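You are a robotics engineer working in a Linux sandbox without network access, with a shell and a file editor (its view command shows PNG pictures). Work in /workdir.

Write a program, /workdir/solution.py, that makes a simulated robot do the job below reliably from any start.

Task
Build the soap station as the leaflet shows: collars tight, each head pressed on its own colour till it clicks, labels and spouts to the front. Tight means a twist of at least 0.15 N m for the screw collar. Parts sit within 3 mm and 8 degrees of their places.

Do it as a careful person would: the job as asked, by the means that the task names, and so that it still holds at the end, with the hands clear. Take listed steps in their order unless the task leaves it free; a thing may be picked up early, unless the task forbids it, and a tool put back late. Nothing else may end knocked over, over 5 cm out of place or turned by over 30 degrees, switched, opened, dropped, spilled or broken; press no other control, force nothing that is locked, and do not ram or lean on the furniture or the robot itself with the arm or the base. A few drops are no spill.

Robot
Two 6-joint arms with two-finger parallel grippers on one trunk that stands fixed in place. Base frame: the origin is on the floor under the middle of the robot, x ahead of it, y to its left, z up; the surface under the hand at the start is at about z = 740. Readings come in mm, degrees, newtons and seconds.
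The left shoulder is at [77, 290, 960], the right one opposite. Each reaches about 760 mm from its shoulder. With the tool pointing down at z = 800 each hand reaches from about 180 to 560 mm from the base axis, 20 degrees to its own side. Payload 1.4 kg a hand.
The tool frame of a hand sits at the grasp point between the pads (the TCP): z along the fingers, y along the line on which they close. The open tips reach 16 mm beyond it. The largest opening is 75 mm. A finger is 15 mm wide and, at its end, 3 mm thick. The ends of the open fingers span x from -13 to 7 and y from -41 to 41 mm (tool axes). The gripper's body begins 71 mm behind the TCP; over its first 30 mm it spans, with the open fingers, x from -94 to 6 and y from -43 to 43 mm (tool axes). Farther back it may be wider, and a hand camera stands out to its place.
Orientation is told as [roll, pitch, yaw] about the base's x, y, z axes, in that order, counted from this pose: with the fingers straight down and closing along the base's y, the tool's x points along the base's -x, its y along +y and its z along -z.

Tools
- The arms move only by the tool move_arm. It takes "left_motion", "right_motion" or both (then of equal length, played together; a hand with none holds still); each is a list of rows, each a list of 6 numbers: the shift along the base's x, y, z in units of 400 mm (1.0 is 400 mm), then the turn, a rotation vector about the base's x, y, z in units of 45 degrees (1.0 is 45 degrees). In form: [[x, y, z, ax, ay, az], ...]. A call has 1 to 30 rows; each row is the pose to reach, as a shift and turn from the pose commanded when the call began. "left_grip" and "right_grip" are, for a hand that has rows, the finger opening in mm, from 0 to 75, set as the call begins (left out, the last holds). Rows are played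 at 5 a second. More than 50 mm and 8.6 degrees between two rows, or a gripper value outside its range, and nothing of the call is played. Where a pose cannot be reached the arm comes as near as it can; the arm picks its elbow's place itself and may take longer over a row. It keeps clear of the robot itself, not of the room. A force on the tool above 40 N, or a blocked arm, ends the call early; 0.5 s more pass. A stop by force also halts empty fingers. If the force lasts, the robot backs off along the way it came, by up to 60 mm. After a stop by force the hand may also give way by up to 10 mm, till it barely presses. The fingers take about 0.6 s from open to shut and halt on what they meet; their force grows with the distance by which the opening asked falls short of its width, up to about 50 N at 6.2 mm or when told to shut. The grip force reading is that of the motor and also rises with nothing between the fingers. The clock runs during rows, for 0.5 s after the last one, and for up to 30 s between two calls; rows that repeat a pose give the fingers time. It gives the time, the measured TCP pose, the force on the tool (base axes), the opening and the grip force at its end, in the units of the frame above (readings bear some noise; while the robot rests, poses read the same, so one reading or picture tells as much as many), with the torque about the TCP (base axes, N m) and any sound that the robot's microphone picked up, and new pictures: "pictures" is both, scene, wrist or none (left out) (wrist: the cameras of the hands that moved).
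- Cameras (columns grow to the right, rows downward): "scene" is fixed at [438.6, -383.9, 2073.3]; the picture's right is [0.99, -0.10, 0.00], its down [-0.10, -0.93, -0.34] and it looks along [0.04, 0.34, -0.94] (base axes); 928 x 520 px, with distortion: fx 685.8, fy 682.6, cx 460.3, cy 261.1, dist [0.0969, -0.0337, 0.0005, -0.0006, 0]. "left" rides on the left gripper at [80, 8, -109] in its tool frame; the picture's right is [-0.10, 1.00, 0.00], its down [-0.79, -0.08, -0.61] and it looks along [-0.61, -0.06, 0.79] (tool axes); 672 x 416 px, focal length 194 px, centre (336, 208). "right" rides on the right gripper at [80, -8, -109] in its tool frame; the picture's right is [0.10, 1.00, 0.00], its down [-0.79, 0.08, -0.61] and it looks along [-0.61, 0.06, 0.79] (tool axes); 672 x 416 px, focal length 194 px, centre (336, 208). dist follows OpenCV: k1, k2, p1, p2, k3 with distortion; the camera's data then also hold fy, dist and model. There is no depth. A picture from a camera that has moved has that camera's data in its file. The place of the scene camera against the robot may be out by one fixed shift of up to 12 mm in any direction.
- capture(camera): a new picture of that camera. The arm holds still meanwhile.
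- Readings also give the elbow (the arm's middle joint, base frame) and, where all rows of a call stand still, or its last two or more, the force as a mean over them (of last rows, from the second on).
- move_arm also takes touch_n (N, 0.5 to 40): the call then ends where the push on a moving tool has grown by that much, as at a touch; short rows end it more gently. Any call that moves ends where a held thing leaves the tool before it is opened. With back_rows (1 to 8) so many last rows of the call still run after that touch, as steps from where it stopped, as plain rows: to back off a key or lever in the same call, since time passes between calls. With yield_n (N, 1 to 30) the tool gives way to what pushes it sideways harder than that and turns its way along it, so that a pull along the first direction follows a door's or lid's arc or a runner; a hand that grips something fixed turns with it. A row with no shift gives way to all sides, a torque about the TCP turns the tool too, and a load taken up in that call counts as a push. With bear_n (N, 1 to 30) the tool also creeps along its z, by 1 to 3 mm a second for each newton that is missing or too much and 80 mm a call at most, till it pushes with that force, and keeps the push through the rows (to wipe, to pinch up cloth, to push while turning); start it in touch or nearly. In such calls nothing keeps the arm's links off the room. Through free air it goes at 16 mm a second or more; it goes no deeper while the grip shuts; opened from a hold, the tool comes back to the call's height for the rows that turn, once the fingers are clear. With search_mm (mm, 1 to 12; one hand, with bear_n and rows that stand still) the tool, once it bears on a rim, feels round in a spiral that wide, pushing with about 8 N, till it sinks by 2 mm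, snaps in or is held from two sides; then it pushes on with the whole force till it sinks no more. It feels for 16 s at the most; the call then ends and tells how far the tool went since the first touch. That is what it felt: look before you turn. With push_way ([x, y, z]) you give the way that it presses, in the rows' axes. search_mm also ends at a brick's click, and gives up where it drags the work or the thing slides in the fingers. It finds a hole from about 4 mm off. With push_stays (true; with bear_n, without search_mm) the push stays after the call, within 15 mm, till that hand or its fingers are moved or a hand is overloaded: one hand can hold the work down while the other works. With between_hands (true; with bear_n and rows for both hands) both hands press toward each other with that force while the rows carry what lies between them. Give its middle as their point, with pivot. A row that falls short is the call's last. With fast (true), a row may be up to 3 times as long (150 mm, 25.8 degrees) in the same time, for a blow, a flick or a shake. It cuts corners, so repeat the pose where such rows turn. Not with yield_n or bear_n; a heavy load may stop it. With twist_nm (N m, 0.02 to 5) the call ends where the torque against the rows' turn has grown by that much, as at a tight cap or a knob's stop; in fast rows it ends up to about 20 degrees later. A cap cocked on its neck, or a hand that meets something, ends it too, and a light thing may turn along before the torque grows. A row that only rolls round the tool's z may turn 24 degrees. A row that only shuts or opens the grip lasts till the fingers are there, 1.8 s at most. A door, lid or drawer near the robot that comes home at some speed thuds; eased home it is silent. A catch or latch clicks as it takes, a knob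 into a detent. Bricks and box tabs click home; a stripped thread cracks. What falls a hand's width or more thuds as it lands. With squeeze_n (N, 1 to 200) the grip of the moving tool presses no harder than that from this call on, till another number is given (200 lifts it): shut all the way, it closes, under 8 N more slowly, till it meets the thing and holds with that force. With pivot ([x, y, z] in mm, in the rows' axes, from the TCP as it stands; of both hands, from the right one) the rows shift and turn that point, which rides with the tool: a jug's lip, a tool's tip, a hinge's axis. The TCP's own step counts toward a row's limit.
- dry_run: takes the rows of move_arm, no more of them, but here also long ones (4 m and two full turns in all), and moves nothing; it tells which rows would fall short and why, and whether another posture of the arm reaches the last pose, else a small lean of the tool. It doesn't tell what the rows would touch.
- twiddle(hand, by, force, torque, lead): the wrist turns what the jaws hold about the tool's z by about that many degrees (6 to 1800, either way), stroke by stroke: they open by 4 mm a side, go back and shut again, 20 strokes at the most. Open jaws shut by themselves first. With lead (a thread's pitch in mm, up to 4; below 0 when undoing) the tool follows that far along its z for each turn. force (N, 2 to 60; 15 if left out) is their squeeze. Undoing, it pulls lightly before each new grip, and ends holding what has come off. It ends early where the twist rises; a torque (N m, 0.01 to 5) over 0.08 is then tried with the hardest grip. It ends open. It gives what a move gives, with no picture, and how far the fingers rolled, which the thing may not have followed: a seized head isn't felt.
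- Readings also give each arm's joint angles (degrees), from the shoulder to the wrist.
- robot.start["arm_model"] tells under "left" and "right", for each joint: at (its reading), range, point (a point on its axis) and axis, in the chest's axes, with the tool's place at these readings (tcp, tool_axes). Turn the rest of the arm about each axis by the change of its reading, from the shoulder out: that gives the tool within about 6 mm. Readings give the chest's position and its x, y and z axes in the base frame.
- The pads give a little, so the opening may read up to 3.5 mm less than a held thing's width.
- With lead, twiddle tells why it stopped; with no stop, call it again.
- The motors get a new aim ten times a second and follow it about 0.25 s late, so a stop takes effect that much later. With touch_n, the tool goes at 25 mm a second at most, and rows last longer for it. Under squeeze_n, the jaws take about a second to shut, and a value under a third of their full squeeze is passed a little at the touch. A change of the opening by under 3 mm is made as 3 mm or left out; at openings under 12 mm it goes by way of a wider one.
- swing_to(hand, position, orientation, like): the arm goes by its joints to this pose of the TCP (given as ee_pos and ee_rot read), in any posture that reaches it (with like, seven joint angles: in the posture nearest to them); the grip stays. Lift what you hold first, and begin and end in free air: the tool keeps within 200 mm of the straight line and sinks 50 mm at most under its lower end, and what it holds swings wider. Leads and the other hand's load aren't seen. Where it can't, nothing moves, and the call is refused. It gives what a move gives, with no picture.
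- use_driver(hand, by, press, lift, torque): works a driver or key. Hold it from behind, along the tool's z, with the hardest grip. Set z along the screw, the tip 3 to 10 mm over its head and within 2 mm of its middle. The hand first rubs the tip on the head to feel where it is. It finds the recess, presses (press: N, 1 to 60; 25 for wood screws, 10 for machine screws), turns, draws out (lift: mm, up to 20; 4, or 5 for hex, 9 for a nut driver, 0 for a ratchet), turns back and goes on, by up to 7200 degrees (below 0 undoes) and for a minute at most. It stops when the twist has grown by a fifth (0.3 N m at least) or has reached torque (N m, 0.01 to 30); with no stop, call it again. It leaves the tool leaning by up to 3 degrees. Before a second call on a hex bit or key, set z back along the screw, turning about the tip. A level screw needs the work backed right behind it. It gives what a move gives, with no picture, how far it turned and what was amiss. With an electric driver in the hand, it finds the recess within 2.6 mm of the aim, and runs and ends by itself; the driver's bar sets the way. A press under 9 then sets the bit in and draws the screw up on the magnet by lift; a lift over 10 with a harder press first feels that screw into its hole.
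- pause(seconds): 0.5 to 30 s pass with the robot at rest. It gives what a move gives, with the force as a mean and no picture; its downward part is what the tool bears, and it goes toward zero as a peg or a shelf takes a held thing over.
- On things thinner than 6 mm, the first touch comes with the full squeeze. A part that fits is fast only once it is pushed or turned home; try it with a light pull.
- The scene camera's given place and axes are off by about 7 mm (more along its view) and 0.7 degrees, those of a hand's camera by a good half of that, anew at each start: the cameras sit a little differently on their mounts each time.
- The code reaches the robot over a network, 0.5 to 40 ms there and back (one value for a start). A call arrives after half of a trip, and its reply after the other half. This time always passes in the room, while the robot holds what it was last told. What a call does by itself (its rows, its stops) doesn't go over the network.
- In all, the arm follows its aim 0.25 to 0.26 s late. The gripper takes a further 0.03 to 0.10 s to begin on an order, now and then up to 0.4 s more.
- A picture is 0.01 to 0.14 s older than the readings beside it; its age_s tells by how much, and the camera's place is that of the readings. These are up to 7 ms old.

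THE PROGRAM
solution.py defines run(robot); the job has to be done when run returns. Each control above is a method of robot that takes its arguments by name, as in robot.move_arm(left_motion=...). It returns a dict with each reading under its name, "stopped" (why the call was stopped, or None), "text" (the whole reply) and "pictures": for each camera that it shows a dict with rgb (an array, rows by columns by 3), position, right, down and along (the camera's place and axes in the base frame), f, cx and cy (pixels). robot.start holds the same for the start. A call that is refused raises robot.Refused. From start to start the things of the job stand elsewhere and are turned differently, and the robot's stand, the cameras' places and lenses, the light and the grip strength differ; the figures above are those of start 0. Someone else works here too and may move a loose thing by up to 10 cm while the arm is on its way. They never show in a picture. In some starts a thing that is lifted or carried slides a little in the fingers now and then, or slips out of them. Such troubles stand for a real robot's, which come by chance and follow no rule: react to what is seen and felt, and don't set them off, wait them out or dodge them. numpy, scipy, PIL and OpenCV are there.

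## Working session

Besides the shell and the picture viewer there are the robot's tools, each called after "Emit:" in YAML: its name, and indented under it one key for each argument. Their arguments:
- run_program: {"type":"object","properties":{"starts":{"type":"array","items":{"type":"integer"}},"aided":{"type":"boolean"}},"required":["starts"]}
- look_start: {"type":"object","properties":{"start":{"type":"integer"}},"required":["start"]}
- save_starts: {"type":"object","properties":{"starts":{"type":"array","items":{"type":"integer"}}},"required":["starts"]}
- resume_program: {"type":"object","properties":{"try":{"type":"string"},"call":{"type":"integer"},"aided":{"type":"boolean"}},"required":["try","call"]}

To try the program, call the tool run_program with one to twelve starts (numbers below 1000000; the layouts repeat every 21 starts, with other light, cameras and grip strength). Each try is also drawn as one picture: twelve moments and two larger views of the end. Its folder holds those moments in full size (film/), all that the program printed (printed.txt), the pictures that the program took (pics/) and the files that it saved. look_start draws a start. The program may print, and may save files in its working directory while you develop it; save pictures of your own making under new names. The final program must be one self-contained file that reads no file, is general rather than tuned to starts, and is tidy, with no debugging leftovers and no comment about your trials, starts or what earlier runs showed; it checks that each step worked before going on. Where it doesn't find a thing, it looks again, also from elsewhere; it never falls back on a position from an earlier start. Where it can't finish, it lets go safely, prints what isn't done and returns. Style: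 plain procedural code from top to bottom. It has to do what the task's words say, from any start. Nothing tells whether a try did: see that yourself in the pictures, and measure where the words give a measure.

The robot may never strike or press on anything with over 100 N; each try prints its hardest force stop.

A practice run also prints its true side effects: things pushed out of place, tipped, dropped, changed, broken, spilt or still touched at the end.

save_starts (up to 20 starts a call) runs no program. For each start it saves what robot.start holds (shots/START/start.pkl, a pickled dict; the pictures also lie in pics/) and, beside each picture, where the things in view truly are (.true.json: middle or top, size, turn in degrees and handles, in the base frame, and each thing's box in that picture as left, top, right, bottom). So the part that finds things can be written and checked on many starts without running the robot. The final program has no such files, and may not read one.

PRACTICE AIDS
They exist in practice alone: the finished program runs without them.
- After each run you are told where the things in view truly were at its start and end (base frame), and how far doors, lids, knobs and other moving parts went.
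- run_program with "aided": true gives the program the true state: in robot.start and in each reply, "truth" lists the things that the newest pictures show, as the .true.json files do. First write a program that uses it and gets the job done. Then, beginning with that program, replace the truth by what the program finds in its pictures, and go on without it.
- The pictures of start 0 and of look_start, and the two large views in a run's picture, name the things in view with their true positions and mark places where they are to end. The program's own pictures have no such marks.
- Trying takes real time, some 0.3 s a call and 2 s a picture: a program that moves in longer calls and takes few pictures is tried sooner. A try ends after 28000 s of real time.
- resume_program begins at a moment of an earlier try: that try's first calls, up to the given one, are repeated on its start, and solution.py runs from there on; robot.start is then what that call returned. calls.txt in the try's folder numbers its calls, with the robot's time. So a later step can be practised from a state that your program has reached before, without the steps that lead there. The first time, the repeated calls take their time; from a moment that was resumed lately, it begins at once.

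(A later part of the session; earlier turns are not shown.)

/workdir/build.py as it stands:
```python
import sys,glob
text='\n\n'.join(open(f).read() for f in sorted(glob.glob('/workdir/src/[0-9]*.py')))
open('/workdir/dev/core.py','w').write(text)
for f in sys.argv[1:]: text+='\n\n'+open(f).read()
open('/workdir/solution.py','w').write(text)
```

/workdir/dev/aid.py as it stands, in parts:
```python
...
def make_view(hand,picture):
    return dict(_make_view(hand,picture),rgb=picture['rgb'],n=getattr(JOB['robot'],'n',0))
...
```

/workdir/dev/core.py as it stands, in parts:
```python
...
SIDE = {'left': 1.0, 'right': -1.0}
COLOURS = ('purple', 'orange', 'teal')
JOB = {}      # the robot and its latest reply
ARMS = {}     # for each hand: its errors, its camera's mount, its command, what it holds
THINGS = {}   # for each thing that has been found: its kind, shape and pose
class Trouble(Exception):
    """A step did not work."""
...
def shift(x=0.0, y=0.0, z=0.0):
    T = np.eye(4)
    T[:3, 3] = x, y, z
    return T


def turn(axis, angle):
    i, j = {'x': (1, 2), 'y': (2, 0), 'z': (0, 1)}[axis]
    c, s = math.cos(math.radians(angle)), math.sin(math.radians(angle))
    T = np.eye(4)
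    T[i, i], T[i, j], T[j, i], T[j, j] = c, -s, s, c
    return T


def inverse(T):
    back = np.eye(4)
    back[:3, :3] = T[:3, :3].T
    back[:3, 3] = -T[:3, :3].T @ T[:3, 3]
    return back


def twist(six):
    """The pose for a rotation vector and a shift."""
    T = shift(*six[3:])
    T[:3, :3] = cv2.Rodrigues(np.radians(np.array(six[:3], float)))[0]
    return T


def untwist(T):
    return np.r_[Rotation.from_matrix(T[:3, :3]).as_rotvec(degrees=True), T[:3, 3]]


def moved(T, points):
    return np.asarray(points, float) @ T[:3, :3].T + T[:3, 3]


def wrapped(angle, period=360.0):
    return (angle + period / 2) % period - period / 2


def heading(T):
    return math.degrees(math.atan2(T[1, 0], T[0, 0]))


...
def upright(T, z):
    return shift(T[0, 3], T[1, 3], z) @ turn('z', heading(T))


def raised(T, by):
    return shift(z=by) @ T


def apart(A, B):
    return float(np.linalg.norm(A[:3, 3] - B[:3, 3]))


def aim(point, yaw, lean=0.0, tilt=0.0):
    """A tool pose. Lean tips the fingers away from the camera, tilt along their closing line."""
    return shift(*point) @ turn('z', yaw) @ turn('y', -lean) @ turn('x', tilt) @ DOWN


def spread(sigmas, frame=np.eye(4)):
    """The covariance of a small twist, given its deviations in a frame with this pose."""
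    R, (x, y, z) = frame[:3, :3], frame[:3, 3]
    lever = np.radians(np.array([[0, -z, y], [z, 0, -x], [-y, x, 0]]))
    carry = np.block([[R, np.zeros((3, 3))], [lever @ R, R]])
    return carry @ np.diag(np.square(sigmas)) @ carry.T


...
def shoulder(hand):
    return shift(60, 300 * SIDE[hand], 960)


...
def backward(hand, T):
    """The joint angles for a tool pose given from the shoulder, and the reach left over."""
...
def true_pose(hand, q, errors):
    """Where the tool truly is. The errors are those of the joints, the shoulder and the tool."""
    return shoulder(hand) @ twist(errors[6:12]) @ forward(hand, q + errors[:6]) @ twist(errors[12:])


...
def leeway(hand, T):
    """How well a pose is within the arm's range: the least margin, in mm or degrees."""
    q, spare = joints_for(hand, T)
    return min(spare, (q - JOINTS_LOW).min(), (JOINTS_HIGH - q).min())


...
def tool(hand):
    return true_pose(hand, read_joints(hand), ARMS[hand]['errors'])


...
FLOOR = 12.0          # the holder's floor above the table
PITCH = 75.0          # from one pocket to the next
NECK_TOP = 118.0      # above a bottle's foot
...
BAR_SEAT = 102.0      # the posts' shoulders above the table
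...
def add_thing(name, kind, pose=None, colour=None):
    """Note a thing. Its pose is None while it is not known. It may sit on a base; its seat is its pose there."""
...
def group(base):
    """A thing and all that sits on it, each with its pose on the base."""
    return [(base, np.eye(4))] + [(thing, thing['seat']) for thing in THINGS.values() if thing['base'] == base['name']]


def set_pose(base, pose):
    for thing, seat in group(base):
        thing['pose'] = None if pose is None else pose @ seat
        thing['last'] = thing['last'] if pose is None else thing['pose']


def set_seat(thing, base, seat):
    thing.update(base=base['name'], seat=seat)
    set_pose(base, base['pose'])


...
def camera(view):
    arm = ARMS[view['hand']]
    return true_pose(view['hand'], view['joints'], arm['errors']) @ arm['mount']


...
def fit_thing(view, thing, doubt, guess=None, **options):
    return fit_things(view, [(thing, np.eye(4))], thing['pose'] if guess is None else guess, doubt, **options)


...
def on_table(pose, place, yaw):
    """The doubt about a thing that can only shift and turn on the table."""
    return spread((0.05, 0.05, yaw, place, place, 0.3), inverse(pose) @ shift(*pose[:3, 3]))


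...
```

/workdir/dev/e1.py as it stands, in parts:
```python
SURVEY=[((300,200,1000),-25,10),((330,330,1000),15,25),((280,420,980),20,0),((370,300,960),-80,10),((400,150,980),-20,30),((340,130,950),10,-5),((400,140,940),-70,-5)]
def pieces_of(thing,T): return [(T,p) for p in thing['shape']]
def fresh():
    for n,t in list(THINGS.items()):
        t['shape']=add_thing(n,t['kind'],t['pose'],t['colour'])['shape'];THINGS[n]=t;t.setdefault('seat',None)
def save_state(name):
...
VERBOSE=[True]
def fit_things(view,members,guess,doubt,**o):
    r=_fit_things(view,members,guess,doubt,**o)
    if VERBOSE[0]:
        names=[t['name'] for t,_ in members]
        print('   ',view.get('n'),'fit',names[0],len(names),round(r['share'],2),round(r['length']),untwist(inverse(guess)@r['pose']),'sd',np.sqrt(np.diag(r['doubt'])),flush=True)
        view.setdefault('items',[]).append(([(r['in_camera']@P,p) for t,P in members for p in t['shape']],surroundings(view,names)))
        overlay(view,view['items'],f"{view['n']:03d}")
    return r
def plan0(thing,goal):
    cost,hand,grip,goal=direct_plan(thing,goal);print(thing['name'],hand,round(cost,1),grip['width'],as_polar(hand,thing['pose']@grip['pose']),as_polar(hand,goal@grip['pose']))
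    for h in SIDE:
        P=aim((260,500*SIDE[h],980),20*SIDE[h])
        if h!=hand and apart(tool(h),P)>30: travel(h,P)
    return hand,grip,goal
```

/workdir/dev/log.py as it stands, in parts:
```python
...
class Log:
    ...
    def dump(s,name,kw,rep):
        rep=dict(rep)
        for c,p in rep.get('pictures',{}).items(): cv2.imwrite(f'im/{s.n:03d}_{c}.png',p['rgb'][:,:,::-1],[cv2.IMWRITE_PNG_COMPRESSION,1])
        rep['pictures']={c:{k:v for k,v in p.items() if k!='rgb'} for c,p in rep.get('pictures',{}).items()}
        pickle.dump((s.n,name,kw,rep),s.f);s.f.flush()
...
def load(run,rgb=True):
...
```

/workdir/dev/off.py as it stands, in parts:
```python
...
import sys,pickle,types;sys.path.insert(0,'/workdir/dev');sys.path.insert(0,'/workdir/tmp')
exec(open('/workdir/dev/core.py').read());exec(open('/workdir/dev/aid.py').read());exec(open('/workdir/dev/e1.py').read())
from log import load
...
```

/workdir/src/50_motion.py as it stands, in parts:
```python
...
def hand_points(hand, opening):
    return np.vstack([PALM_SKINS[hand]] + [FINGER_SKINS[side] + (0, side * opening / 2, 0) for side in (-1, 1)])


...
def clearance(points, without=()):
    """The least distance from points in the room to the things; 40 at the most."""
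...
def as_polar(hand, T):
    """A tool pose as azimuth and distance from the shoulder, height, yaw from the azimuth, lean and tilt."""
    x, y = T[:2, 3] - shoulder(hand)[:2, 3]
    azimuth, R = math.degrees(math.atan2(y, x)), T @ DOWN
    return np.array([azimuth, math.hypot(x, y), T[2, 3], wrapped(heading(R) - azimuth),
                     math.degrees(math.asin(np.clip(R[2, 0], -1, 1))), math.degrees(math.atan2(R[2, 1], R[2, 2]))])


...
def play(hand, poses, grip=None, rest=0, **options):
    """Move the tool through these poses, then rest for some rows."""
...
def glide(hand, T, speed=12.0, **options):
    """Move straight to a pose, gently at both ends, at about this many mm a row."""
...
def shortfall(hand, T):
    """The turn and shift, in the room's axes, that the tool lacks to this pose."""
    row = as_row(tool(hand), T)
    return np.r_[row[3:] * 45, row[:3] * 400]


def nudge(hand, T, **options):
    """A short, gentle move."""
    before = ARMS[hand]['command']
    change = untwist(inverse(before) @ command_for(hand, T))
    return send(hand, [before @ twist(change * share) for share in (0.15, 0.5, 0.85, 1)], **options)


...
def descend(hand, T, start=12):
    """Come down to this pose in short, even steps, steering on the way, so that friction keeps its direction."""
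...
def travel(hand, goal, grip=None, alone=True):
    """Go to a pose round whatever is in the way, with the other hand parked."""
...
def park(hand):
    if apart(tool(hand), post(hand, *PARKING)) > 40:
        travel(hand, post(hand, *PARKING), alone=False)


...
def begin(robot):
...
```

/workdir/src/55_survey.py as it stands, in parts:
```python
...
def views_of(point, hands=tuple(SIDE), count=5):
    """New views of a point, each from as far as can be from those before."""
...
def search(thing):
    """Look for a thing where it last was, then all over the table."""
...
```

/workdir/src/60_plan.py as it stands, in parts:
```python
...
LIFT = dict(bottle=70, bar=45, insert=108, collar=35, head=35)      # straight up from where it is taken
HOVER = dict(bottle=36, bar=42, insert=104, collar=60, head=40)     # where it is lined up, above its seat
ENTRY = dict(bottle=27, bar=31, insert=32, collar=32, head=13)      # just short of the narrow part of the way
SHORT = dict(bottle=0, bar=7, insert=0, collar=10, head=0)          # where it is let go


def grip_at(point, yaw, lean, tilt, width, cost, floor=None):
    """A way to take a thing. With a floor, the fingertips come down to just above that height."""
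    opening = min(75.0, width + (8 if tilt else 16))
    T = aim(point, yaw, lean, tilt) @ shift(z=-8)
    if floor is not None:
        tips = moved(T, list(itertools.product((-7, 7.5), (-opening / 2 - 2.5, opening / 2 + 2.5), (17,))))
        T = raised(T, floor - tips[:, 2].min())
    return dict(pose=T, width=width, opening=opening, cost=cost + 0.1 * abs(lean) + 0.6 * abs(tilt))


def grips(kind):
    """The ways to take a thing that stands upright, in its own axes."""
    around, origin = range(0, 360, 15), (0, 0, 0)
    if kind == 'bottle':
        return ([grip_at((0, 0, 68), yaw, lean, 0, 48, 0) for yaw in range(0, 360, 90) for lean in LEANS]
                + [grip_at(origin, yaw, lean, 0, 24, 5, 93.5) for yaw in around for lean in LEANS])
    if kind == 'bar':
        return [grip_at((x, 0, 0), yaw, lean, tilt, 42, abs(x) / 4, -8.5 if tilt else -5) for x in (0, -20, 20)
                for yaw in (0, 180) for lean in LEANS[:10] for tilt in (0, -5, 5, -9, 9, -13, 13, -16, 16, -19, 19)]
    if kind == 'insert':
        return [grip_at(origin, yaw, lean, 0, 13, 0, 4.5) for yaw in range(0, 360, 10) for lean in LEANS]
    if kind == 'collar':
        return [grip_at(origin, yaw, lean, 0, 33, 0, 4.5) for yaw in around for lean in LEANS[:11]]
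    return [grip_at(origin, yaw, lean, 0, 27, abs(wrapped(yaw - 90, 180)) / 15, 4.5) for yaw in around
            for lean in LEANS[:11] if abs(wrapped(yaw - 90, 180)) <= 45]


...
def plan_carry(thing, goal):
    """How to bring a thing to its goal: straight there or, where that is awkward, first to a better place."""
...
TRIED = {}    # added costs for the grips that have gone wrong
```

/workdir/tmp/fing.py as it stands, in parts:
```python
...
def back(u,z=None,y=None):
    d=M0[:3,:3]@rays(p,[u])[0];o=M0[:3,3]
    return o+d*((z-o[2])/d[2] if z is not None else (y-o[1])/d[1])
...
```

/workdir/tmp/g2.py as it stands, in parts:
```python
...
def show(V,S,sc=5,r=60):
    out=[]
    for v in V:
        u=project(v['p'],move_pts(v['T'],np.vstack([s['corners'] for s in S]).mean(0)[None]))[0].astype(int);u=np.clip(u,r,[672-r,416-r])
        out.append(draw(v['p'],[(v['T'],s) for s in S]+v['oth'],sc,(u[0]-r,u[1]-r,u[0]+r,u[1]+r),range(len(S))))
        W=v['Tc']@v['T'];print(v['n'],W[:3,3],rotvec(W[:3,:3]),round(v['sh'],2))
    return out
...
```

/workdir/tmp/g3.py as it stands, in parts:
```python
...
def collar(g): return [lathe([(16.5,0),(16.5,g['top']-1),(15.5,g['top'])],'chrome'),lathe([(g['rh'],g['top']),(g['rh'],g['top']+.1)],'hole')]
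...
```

```bash
cd /workdir && python - <<'EOF'
s=open('src/60_plan.py').read()
s=s.replace("SHORT = dict(bottle=0, bar=7,","SHORT = dict(bottle=0, bar=12,")
a=s.index('def grip_at');b=s.index('def grips')
s=s[:a]+'''def grip_at(point, yaw, lean, tilt, width, cost, floor=None):
    """A way to take a thing. With a floor, the fingertips come down to just above that height."""
    opening = min(75.0, width + (10 if tilt else 16))
    T = aim(point, yaw, lean, tilt) @ shift(z=-8)
    if floor is not None:
        tips = moved(T, list(itertools.product((-7, 7.5), (-opening / 2 - 2.5, opening / 2 + 2.5), (17,))))
        T = raised(T, floor - tips[:, 2].min())
    return dict(pose=T, width=width, opening=opening, cost=cost + 0.1 * abs(lean) + 0.5 * abs(tilt))


'''+s[b:]
a=s.index("        return [grip_at((x, 0, 0), yaw, lean, tilt, 42");b=s.index("    if kind == 'insert':")
s=s[:a]+'''        return [grip_at((x, 0, 0), yaw + skew, lean, tilt, 42 + abs(skew) / 2, abs(x) / 4 + abs(skew) / 2, -9 if tilt else -5)
                for x in (0, -25, 25) for yaw in (0, 180) for skew in (0, -13, 13, -25, 25)
                for lean in (0, 15, -15, 30, -30, 38, 45) for tilt in (0, -7, 7, -14, 14)]
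'''+s[b:]
open('src/60_plan.py','w').write(s)
EOF
cat > src/70_job.py <<'EOF'
# ---------------------------------------------------------------- taking and putting

SQUEEZE = dict(bottle=25, bar=50, insert=30, collar=35, head=50)
SEATS = dict(bottle=FLOOR, bar=BAR_SEAT, insert=FLOOR + NECK_TOP, collar=118.0, head=152.0)
FAR_ENOUGH = dict(bottle=8, bar=14, insert=12, collar=22)   # let go from below this, a part drops home by itself


def take_stock(view, point):
    """Note which of the loose things near a point have been moved away."""
    for thing in THINGS.values():
        if (thing['kind'] in ('block', *LIFT) and thing['base'] is None and thing['hand'] is None
                and math.dist(thing['pose'][:2, 3], point[:2]) < thing['size'] + 130):
            result = fit_things(view, group(thing), thing['pose'], on_table(thing['pose'], 4, 4), slide=9, sway=(0.3, 1.5))
            if result['length'] > 40 and result['share'] < 0.25:
                set_pose(thing, None)
                raise Trouble(f"the {thing['name']} is no longer where it was")


def see_loose(view, thing, pose, doubt, slide=0):
    """Correct the pose of a thing that is to be taken. Gives the pose and the doubt that is left."""
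    base = THINGS[thing['base'] or thing['name']]
    members = [(other, inverse(thing['seat']) @ seat) for other, seat in group(base)] if thing['base'] else group(base)
    result = fit_things(view, members, pose, doubt, slide=slide)
    if result['share'] < 0.35 and (slide or result['length'] > 30):
        set_pose(base, None)
        raise Trouble(f"the {thing['name']} is no longer where it was")
    return result['pose'], result['doubt']


def see_held(view):
    """Correct the grasp by a picture: the thing may have sunk or swung between the fingers."""
    arm, thing = ARMS[view['hand']], THINGS[view['held']]
    pose = camera(view) @ inverse(arm['grasp'] @ arm['mount'])
    pads = arm['grasp'] @ shift(z=8)
    swing = (6, 4, 8) if thing['kind'] == 'bar' else (0.5, 3, 0.5)
    doubt = (spread((*swing, 0.4, 0.4, 0.4), pads) + spread((0, 0, 3, 0, 0, 4), shift(*pads[:3, 3]))
             + spread((0, 0, 0, 1, 0, 1), pads) * (thing['size'] > 110))
    result = fit_thing(view, thing, doubt, pose, sway=(0, 0), slide=9)
    if result['share'] > 0.3:
        view['grasp'] = arm['grasp'] = inverse(arm['mount'] @ result['in_camera'])
    return result['share']


def holds(hand):
    return JOB['reply'][hand + '_opening'] > 6


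def take(hand, thing, grip):
    arm, lift = ARMS[hand], LIFT[thing['kind']]
    travel(hand, raised(thing['pose'] @ grip['pose'], min(lift, 70)), grip['opening'])
    view = look(hand)
    take_stock(view, thing['pose'][:3, 3])
    eye = inverse(thing['pose']) @ camera(view)
    pose, doubt = see_loose(view, thing, thing['pose'], on_table(thing['pose'], 4, 3) + spread((0.3, 0.3, 0.3, 1, 1, 1), eye)
                            + spread((0, 0, 0, 0, 0, 2), inverse(upright(thing['pose'], 0)) @ thing['pose']), slide=12)
    if apart(pose, thing['pose']) > 14:
        set_pose(THINGS[thing['base'] or thing['name']], None)
        raise Trouble(f"the {thing['name']} has been moved")
    for attempt in range(3):
        descend(hand, pose @ grip['pose'], 9)
        pose, doubt = see_loose(look(hand), thing, pose, doubt)
        miss = (inverse(pose @ grip['pose']) @ tool(hand))[:3, 3]
        if np.abs(miss).max() < 2.5:
            break
    play(hand, [], grip=0, rest=6, squeeze_n=SQUEEZE[thing['kind']])
    if not (holds(hand) and grip['width'] * 0.7 - 3 < JOB['reply'][hand + '_opening'] < grip['width'] + 6):
        play(hand, [], grip=grip['opening'], rest=3)
        raise Trouble(f"the fingers missed the {thing['name']}")
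    grasp = inverse(pose) @ tool(hand)
    arm.update(held=thing['name'], grasp=grasp @ shift(y=-(inverse(grip['pose']) @ grasp)[1, 3]))
    thing.update(hand=hand, pose=pose)
    glide(hand, raised(pose @ grasp, lift))
    if not holds(hand):
        raise Trouble(f"the {thing['name']} slipped out")
    see_held(look(hand))


def release(hand, pose, rise):
    """Open the fingers, note the thing at this pose and go straight up."""
    arm = ARMS[hand]
    thing, T = THINGS[arm['held']], tool(hand)
    play(hand, [], grip=min(75, JOB['reply'][hand + '_opening'] + 12), rest=4)
    arm.update(held=None, grasp=None)
    thing.update(hand=None, base=None, seat=None)
    set_pose(thing, pose)
    glide(hand, raised(T, rise))


def lower(hand, T, start, end):
    """Go down towards a pose, from one height above it to another, until something holds the tool back."""
    descend(hand, raised(T, start))
    for height in np.linspace(start, end, math.ceil((start - end) / 4) + 1)[1:]:
        nudge(hand, raised(T, height))
        lag = -shortfall(hand, raised(T, height))[5]
        if lag > 4.5:
            nudge(hand, raised(T, height + lag - 1))
            return


def set_down(hand, pose):
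    """Put the held thing on the table, or back where it came from."""
    thing = THINGS[ARMS[hand]['held']]
    base, seat, lift = thing['base'], thing['seat'], LIFT[thing['kind']]
    travel(hand, raised(pose @ ARMS[hand]['grasp'], lift))
    see_held(look(hand))
    lower(hand, pose @ ARMS[hand]['grasp'], 10, -6)
    release(hand, pose, lift)
    if base:
        set_seat(thing, THINGS[base], seat)


def see_station(view, station, doubt=None):
    """Where the holder lies for this hand in this posture, and the doubt about it."""
    options = dict(sway=(0.5, 2.5), slide=6) if doubt is None else {}
    result = fit_things(view, group(THINGS['holder']), station, spread(np.full(6, 0.01)) if doubt is None else doubt, **options)
    if result['share'] < 0.22:
        raise Trouble('the station is not where it was')
    return result['pose'], result['doubt']


def see_place(view, station, seat):
    """Where a part is to go: the bottle and what is already on it have some play."""
    stack = [(thing, inverse(seat) @ place) for thing, place in group(THINGS['holder'])[1:]
             if thing['kind'] != 'bar' and math.dist(place[:2, 3], seat[:2, 3]) < 10]
    if not stack:
        return station @ seat
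    stack = stack[1:] or stack
    return fit_things(view, stack, station @ seat, spread((0.2, 0.2, 0.5, 0.8, 0.8, 0.1)), sway=(0, 0))['pose']


def line_up(hand, seat):
    """Bring the held part over its seat by what the camera shows. Gives the poses of the station and of the goal."""
    arm = ARMS[hand]
    kind = THINGS[arm['held']]['kind']
    station, doubt = THINGS['holder']['pose'], None
    goal = station @ seat
    travel(hand, raised(goal @ arm['grasp'], HOVER[kind]))
    for aside, height in dict(bar=((-40, 42), (40, 42)), insert=((0, 104), (0, 45))).get(kind, ((0, HOVER[kind]),)):
        if doubt is not None and not aside:
            glide(hand, raised(goal @ arm['grasp'], HOVER[kind]))
        T = raised(goal @ shift(y=aside) @ arm['grasp'], height)
        if aside or doubt is not None:
            glide(hand, T if leeway(hand, T) > 2 else raised(goal @ arm['grasp'], height))
        view = look(hand)
        see_held(view)
        station, doubt = see_station(view, station, doubt)
        goal = station @ seat if kind == 'bar' else see_place(view, station, seat)
    glide(hand, raised(goal @ arm['grasp'], height))
    return station, goal


def put(hand, seat):
    """Lower the held part into or onto its place and let it go."""
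    arm = ARMS[hand]
    kind = THINGS[arm['held']]['kind']
    for attempt in range(3):
        station, goal = line_up(hand, seat)
        lower(hand, goal @ arm['grasp'], ENTRY[kind], dict(bar=7, collar=8).get(kind, -1))
        view = look(hand)
        see_held(view)
        height = (inverse(see_station(view, station)[0] @ seat) @ tool(hand) @ inverse(arm['grasp']))[2, 3]
        if height < FAR_ENOUGH[kind]:
            release(hand, THINGS['holder']['pose'] @ seat, max(50, LIFT[kind] * (kind == 'bottle')))
            return
        glide(hand, raised(goal @ arm['grasp'], HOVER[kind]))
    raise Trouble(f"the {arm['held']} does not go in")


def press(hand, seat):
    """Push the held head onto its stem until it clicks."""
    arm = ARMS[hand]
    for attempt in range(3):
        station, goal = line_up(hand, seat)
        T = goal @ arm['grasp']
        descend(hand, raised(T, ENTRY['head']))
        clicked = False
        for height in range(ENTRY['head'] - 3, -60, -3):
            stopped = nudge(hand, raised(T, height), may_stop=True)
            clicked = 'snap' in str(JOB['reply'].get('heard'))
            if clicked or stopped:
                break
        glide(hand, raised(T, -2), 6)
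        if clicked:
            release(hand, THINGS['holder']['pose'] @ seat, 50)
            return
        glide(hand, raised(T, HOVER['head']), 6)
    raise Trouble(f"the {arm['held']} does not click")


def misplacement(view, thing, seat):
    """The turn and shift by which a view shows a part to be off its seat, or None if it does not show it."""
    goal = see_station(view, THINGS['holder']['pose'])[0] @ seat
    tip = 2 if thing['kind'] in ('bottle', 'bar') else 1
    result = fit_thing(view, thing, spread((tip, tip, 5, 1, 1, 6)), goal, sway=(0, 0), slide=12)
    return untwist(inverse(goal) @ result['pose']) if result['share'] > 0.33 else None


# ---------------------------------------------------------------- tightening

def collar_grip(pose, yaw, lean):
    return upright(pose, pose[2, 3]) @ turn('z', -heading(pose)) @ grip_at((0, 0, 0), yaw, lean, 0, 33, 0, 4.5)['pose']


def plan_strokes(thing, holding):
    """The hand, the lean and the first and last yaw for the longest clockwise strokes on a collar."""
    best = None
    for hand, lean in itertools.product(SIDE, (0, 10, 20, 30, 40)):
        yaws = as_polar(hand, thing['pose'])[0] + np.arange(100, -101, -5)
        points = hand_points(hand, 45)
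        poses = [collar_grip(thing['pose'], yaw, lean) for yaw in yaws]
        fine = [min(leeway(hand, T), leeway(hand, raised(T, 45))) > 6 and clearance(moved(T, points), [thing['name']]) > 3.5
                for T in poses]
        runs, count = ndimage.label(fine)
        for part in (yaws[runs == number + 1] for number in range(count)):
            merit = np.ptp(part) - 1.5 * lean + 20 * (hand == holding)
            if np.ptp(part) >= 30 and (best is None or merit > best[0]):
                best = merit, hand, lean, part[0], part[-1]
    if best is None:
        raise Trouble(f"the {thing['name']} can't be turned")
    return best[1:]


def tighten(thing, seat, holding):
    """Screw a collar down, stroke by stroke, until the twist has risen well above what is asked."""
    def twist_now():
        return JOB['reply'][hand + '_torque'][2]

    hand, lean, first, last = plan_strokes(thing, holding)
    travel(hand, raised(collar_grip(thing['pose'], first, lean), 45), 45)
    view = look(hand)
    station = see_station(view, THINGS['holder']['pose'])[0]
    pose = fit_thing(view, thing, spread((1, 1, 0.1, 0.7, 0.7, 6)), raised(see_place(view, station, seat), 8),
                     sway=(0, 0), slide=9)['pose']
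    home = (station @ seat)[2, 3]
    pose = upright(pose, np.clip(pose[2, 3], home, home + 8))
    descend(hand, collar_grip(pose, first, lean), 9)
    levels, turned = [], 0
    while turned < 1800:
        play(hand, [], grip=0, rest=6, squeeze_n=50)
        if abs(JOB['reply'][hand + '_opening'] - 32) > 4:
            play(hand, [], grip=45, rest=3)
            raise Trouble(f"the fingers missed the {thing['name']}")
        yaw, careful = first, 0
        while yaw > last:
            step = min(4 if careful else 40, yaw - last)
            pose[2, 3] = max(home, pose[2, 3] - step * 3 / 360)
            poses = [raised(collar_grip(pose, yaw - step * share, lean), -3) for share in np.linspace(0, 1, int(step / 8) + 2)[1:]]
            stopped = play(hand, poses, may_stop=True, **({} if careful else dict(twist_nm=0.22)))
            reached = yaw + wrapped(as_polar(hand, tool(hand))[[0, 3]].sum() - yaw) if stopped else yaw - step
            turned, yaw = turned + yaw - reached, reached
            level = np.median(levels) if levels else 0.0
            if careful and twist_now() > level + 0.33:
                nudge(hand, collar_grip(pose, yaw + 6, lean))
                play(hand, [], grip=45, rest=4)
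                glide(hand, raised(tool(hand), 50))
                return hand
            if stopped or twist_now() > level + 0.2:
                careful = 6
            elif not careful:
                levels.append(twist_now())
            careful = max(0, careful - 1)
        play(hand, [], grip=45, rest=4)
        play(hand, [collar_grip(pose, yaw, lean) for yaw in np.linspace(last, first, int((first - last) / 8) + 2)])
    glide(hand, raised(tool(hand), 50))
    raise Trouble(f"the {thing['name']} does not get tight")


# ---------------------------------------------------------------- the job

def recover():
    """After a trouble: empty both hands and find what is missing."""
    for hand, arm in ARMS.items():
        if arm['held']:
            thing = THINGS[arm['held']]
            if holds(hand):
                set_down(hand, thing['pose'])
            else:
                thing.update(hand=None, base=None, seat=None, pose=None, last=tool(hand))
                arm.update(held=None, grasp=None)
    for thing in list(THINGS.values()):
        if thing['pose'] is None and thing['base'] is None:
            search(thing)


def check(hand, thing, seat):
    """Make sure that a part sits in its place; if not, note where it is."""
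    more = itertools.chain([look(hand)], views_of((THINGS['holder']['pose'] @ seat)[:3, 3], count=2))
    last = None
    for view in more:
        error = misplacement(view, thing, seat)
        if error is not None and np.abs(error[:3]).max() < 6 and np.linalg.norm(error[3:]) < 3:
            set_seat(thing, THINGS['holder'], seat)
            return
        last = last if error is None else error
    set_pose(thing, None if last is None else thing['pose'] @ twist(last))
    raise Trouble(f"the {thing['name']} does not sit right")


def fit_part(names, seat):
    """Bring the handiest of these parts to a seat on the holder and fix it there."""
    holder, trouble = THINGS['holder'], None
    for attempt in range(7):
        plan = None
        try:
            recover()
            plans = [(plan_carry(THINGS[name], holder['pose'] @ seat), THINGS[name]) for name in names]
            if not any(plan for plan, _ in plans):
                return f'the {names[0]} is out of reach'
            plan, thing = min((item for item in plans if item[0]), key=lambda item: item[0]['cost'] + 8 * ('relay' in item[0]))
            hand, place = plan['hand'], inverse(holder['pose']) @ plan['goal']
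            take(hand, thing, plan['grip'])
            if 'relay' in plan:
                set_down(hand, plan['goal'])
                continue
            thing.update(base=None, seat=None)
            (press if thing['kind'] == 'head' else put)(hand, place)
            if thing['kind'] == 'collar':
                hand = tighten(thing, place, hand)
            check(hand, thing, place)
            return None
        except Trouble as error:
            trouble = str(error)
            print(f'Trouble: {trouble}')
            if plan:
                key = thing['name'], plan['hand'], plan['number']
                TRIED[key] = TRIED.get(key, 0) + 3
    return trouble


def assemble():
    """Do the leaflet's steps in their order; within a step the farthest pocket comes first."""
    holder = THINGS['holder']
    pockets = sorted(zip((-PITCH, 0, PITCH), COLOURS), key=lambda item: -np.linalg.norm(moved(holder['pose'], (item[0], 0, 0))))
    for kind in SEATS:
        for x, colour in [(0, None)] if kind == 'bar' else pockets:
            seat = shift(x, 0, SEATS[kind])
            if any(thing['kind'] == kind and apart(place, seat) < 1 for thing, place in group(holder)):
                continue
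            names = [name for name, thing in THINGS.items()
                     if thing['kind'] == kind and thing['base'] != 'holder' and thing['colour'] in (None, colour)]
            trouble = fit_part(names, seat)
            if trouble:
                raise Trouble(trouble)


def withdraw():
    for hand in SIDE:
        park(hand)


def run(robot):
    begin(robot)
    try:
        survey()
        assemble()
    except Trouble as trouble:
        print(f'Not done: {trouble}')
    withdraw()
EOF
cat > dev/e2.py <<'EOF'
# development wrappers: logging, snapshots, resuming
import pickle,json,glob
RESUME=json.load(open('/workdir/tmp/resume.json')) if os.path.exists('/workdir/tmp/resume.json') else {}
def N(): return JOB['robot'].n+JOB.get('n0',0)
def truth_of(kind_name,near=None):
    ts=[t for t in JOB.get('truth',[]) if kind_name in t['name']]
    return min(ts,key=lambda t:np.linalg.norm(np.subtract(t['centre'],near))) if ts else None
TN=dict(bottle='bottle',bar='locking bar',insert='pump insert',collar='collar',head='pump head')
_look=look
def look(hand):
    pic=JOB['robot'].capture(camera=hand);v=make_view(hand,pic['pictures'][hand]);v['n']=N()
    if 'truth' in pic:
        JOB['truth']=pic['truth'];h=truth_of('station holder',(0,0,0))
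        if h: JOB['H']=shift(*h['centre'][:2],740)@turn('z',h['yaw'])
        th=JOB.get('part')
        if th and 'H' in JOB and not JOB.get('quiet'):
            t=truth_of(TN[th['kind']],tool(hand)[:3,3])
            if t: print(f"    {N()} TRUE {t['name']} on holder",moved(inverse(JOB['H']),t['centre'])[:2],'foot',t['foot_top_z'][0]-740,'yaw',round(wrapped(t['yaw']-heading(JOB['H']))),'tilt',t['tilt'],flush=True)
    return v
_send=send
def send(hand,commands,may_stop=False,**o):
    try: return _send(hand,commands,may_stop,**o)
    finally:
        r=JOB['reply']
        if JOB.get('loud') or r['stopped'] or r.get('heard') or 'out of reach' in r['text']:
            T=true_pose(hand,backward(hand,inverse(shoulder(hand))@ARMS[hand]['command'])[0],ARMS[hand]['errors']);p=tool(hand)
            print(f"      {N()} z {p[2,3]-740:.1f} lag",-shortfall(hand,T)[3:]+ARMS[hand]['trim'][3:],'yaw',round(as_polar(hand,p)[3]),'F',r[hand+'_contact_force'],'Mz',r[hand+'_torque'][2],'op',r[hand+'_opening'],r['stopped'] or '',r.get('heard') or '','OOR' if 'out of reach' in r['text'] else '',flush=True)
def traced(name,loud=None,quiet=None,show=lambda *a:''):
    f=globals()[name]
    def g(*a,**k):
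        old=JOB.get('loud'),JOB.get('quiet'),VERBOSE[0];t0=time.process_time()
        if loud is not None: JOB['loud']=loud
        if quiet is not None: JOB['quiet']=quiet;VERBOSE[0]=not quiet
        print(f'{N()} {name}',show(*a),flush=True)
        try: return f(*a,**k)
        finally: JOB['loud'],JOB['quiet'],VERBOSE[0]=old
    globals()[name]=g
def _show_take(hand,thing,grip):
    JOB['part']=thing;return f"{hand} {thing['name']} w{grip['width']} {as_polar(hand,thing['pose']@grip['pose'])} in thing {as_polar('left',shoulder('left')@shift(300)@grip['pose'])[3:]}"
traced('take',show=_show_take);traced('survey',quiet=True);traced('search',quiet=True,show=lambda t:t['name']);traced('take_stock',quiet=True)
traced('lower',loud=True);traced('press',loud=True);traced('tighten',loud=True);traced('line_up',loud=False,show=lambda h,s:as_polar(h,THINGS['holder']['pose']@s@ARMS[h]['grasp']));traced('check');traced('set_down');traced('release',loud=False)
_recover=recover
def recover():
    pickle.dump((ARMS,THINGS,TRIED,JOB['places']),open(f'state_{N():04d}.pkl','wb'));print(N(),'state',round(JOB['reply']['time_s']),'s cpu',round(time.process_time()),flush=True)
    _recover()
_run=run
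def run(robot):
    robot=Log(robot)
    if RESUME and robot.start['time_s']>1:
        A,T,R,P=pickle.load(open(f"/workdir/{RESUME['try']}/state_{RESUME['call']:04d}.pkl",'rb'));ARMS.update(A);THINGS.update(T);TRIED.update(R)
        JOB.update(robot=robot,reply=robot.start,places=P,n0=RESUME['call']);fresh()
        global survey,begin
        survey=lambda:None;begin=lambda r:None
    if 'EXPERIMENT' in globals(): return EXPERIMENT(robot)
    _run(robot);print(N(),'END',round(JOB['reply']['time_s']),'s; fitted',len(group(THINGS['holder']))-1)
EOF
python - <<'EOF'
s=open('/workdir/dev/e1.py').read()
s=s[s.index('def pieces_of'):s.index('def plan0')]
s=s.replace("t['shape']=add_thing(n,t['kind'],t['pose'],t['colour'])['shape'];THINGS[n]=t;t.setdefault('seat',None)","t['shape']=add_thing(n,t['kind'],t['pose'],t['colour'])['shape'];THINGS[n]=t")
s=s.replace("""untwist(inverse(guess)@r['pose']),'sd',np.sqrt(np.diag(r['doubt'])),flush""","""untwist(inverse(guess)@r['pose']),flush""")
open('/workdir/dev/e1.py','w').write(s)
EOF
python build.py dev/aid.py dev/e1.py dev/e2.py && python -c "import solution"
```

```text
(no output)
```

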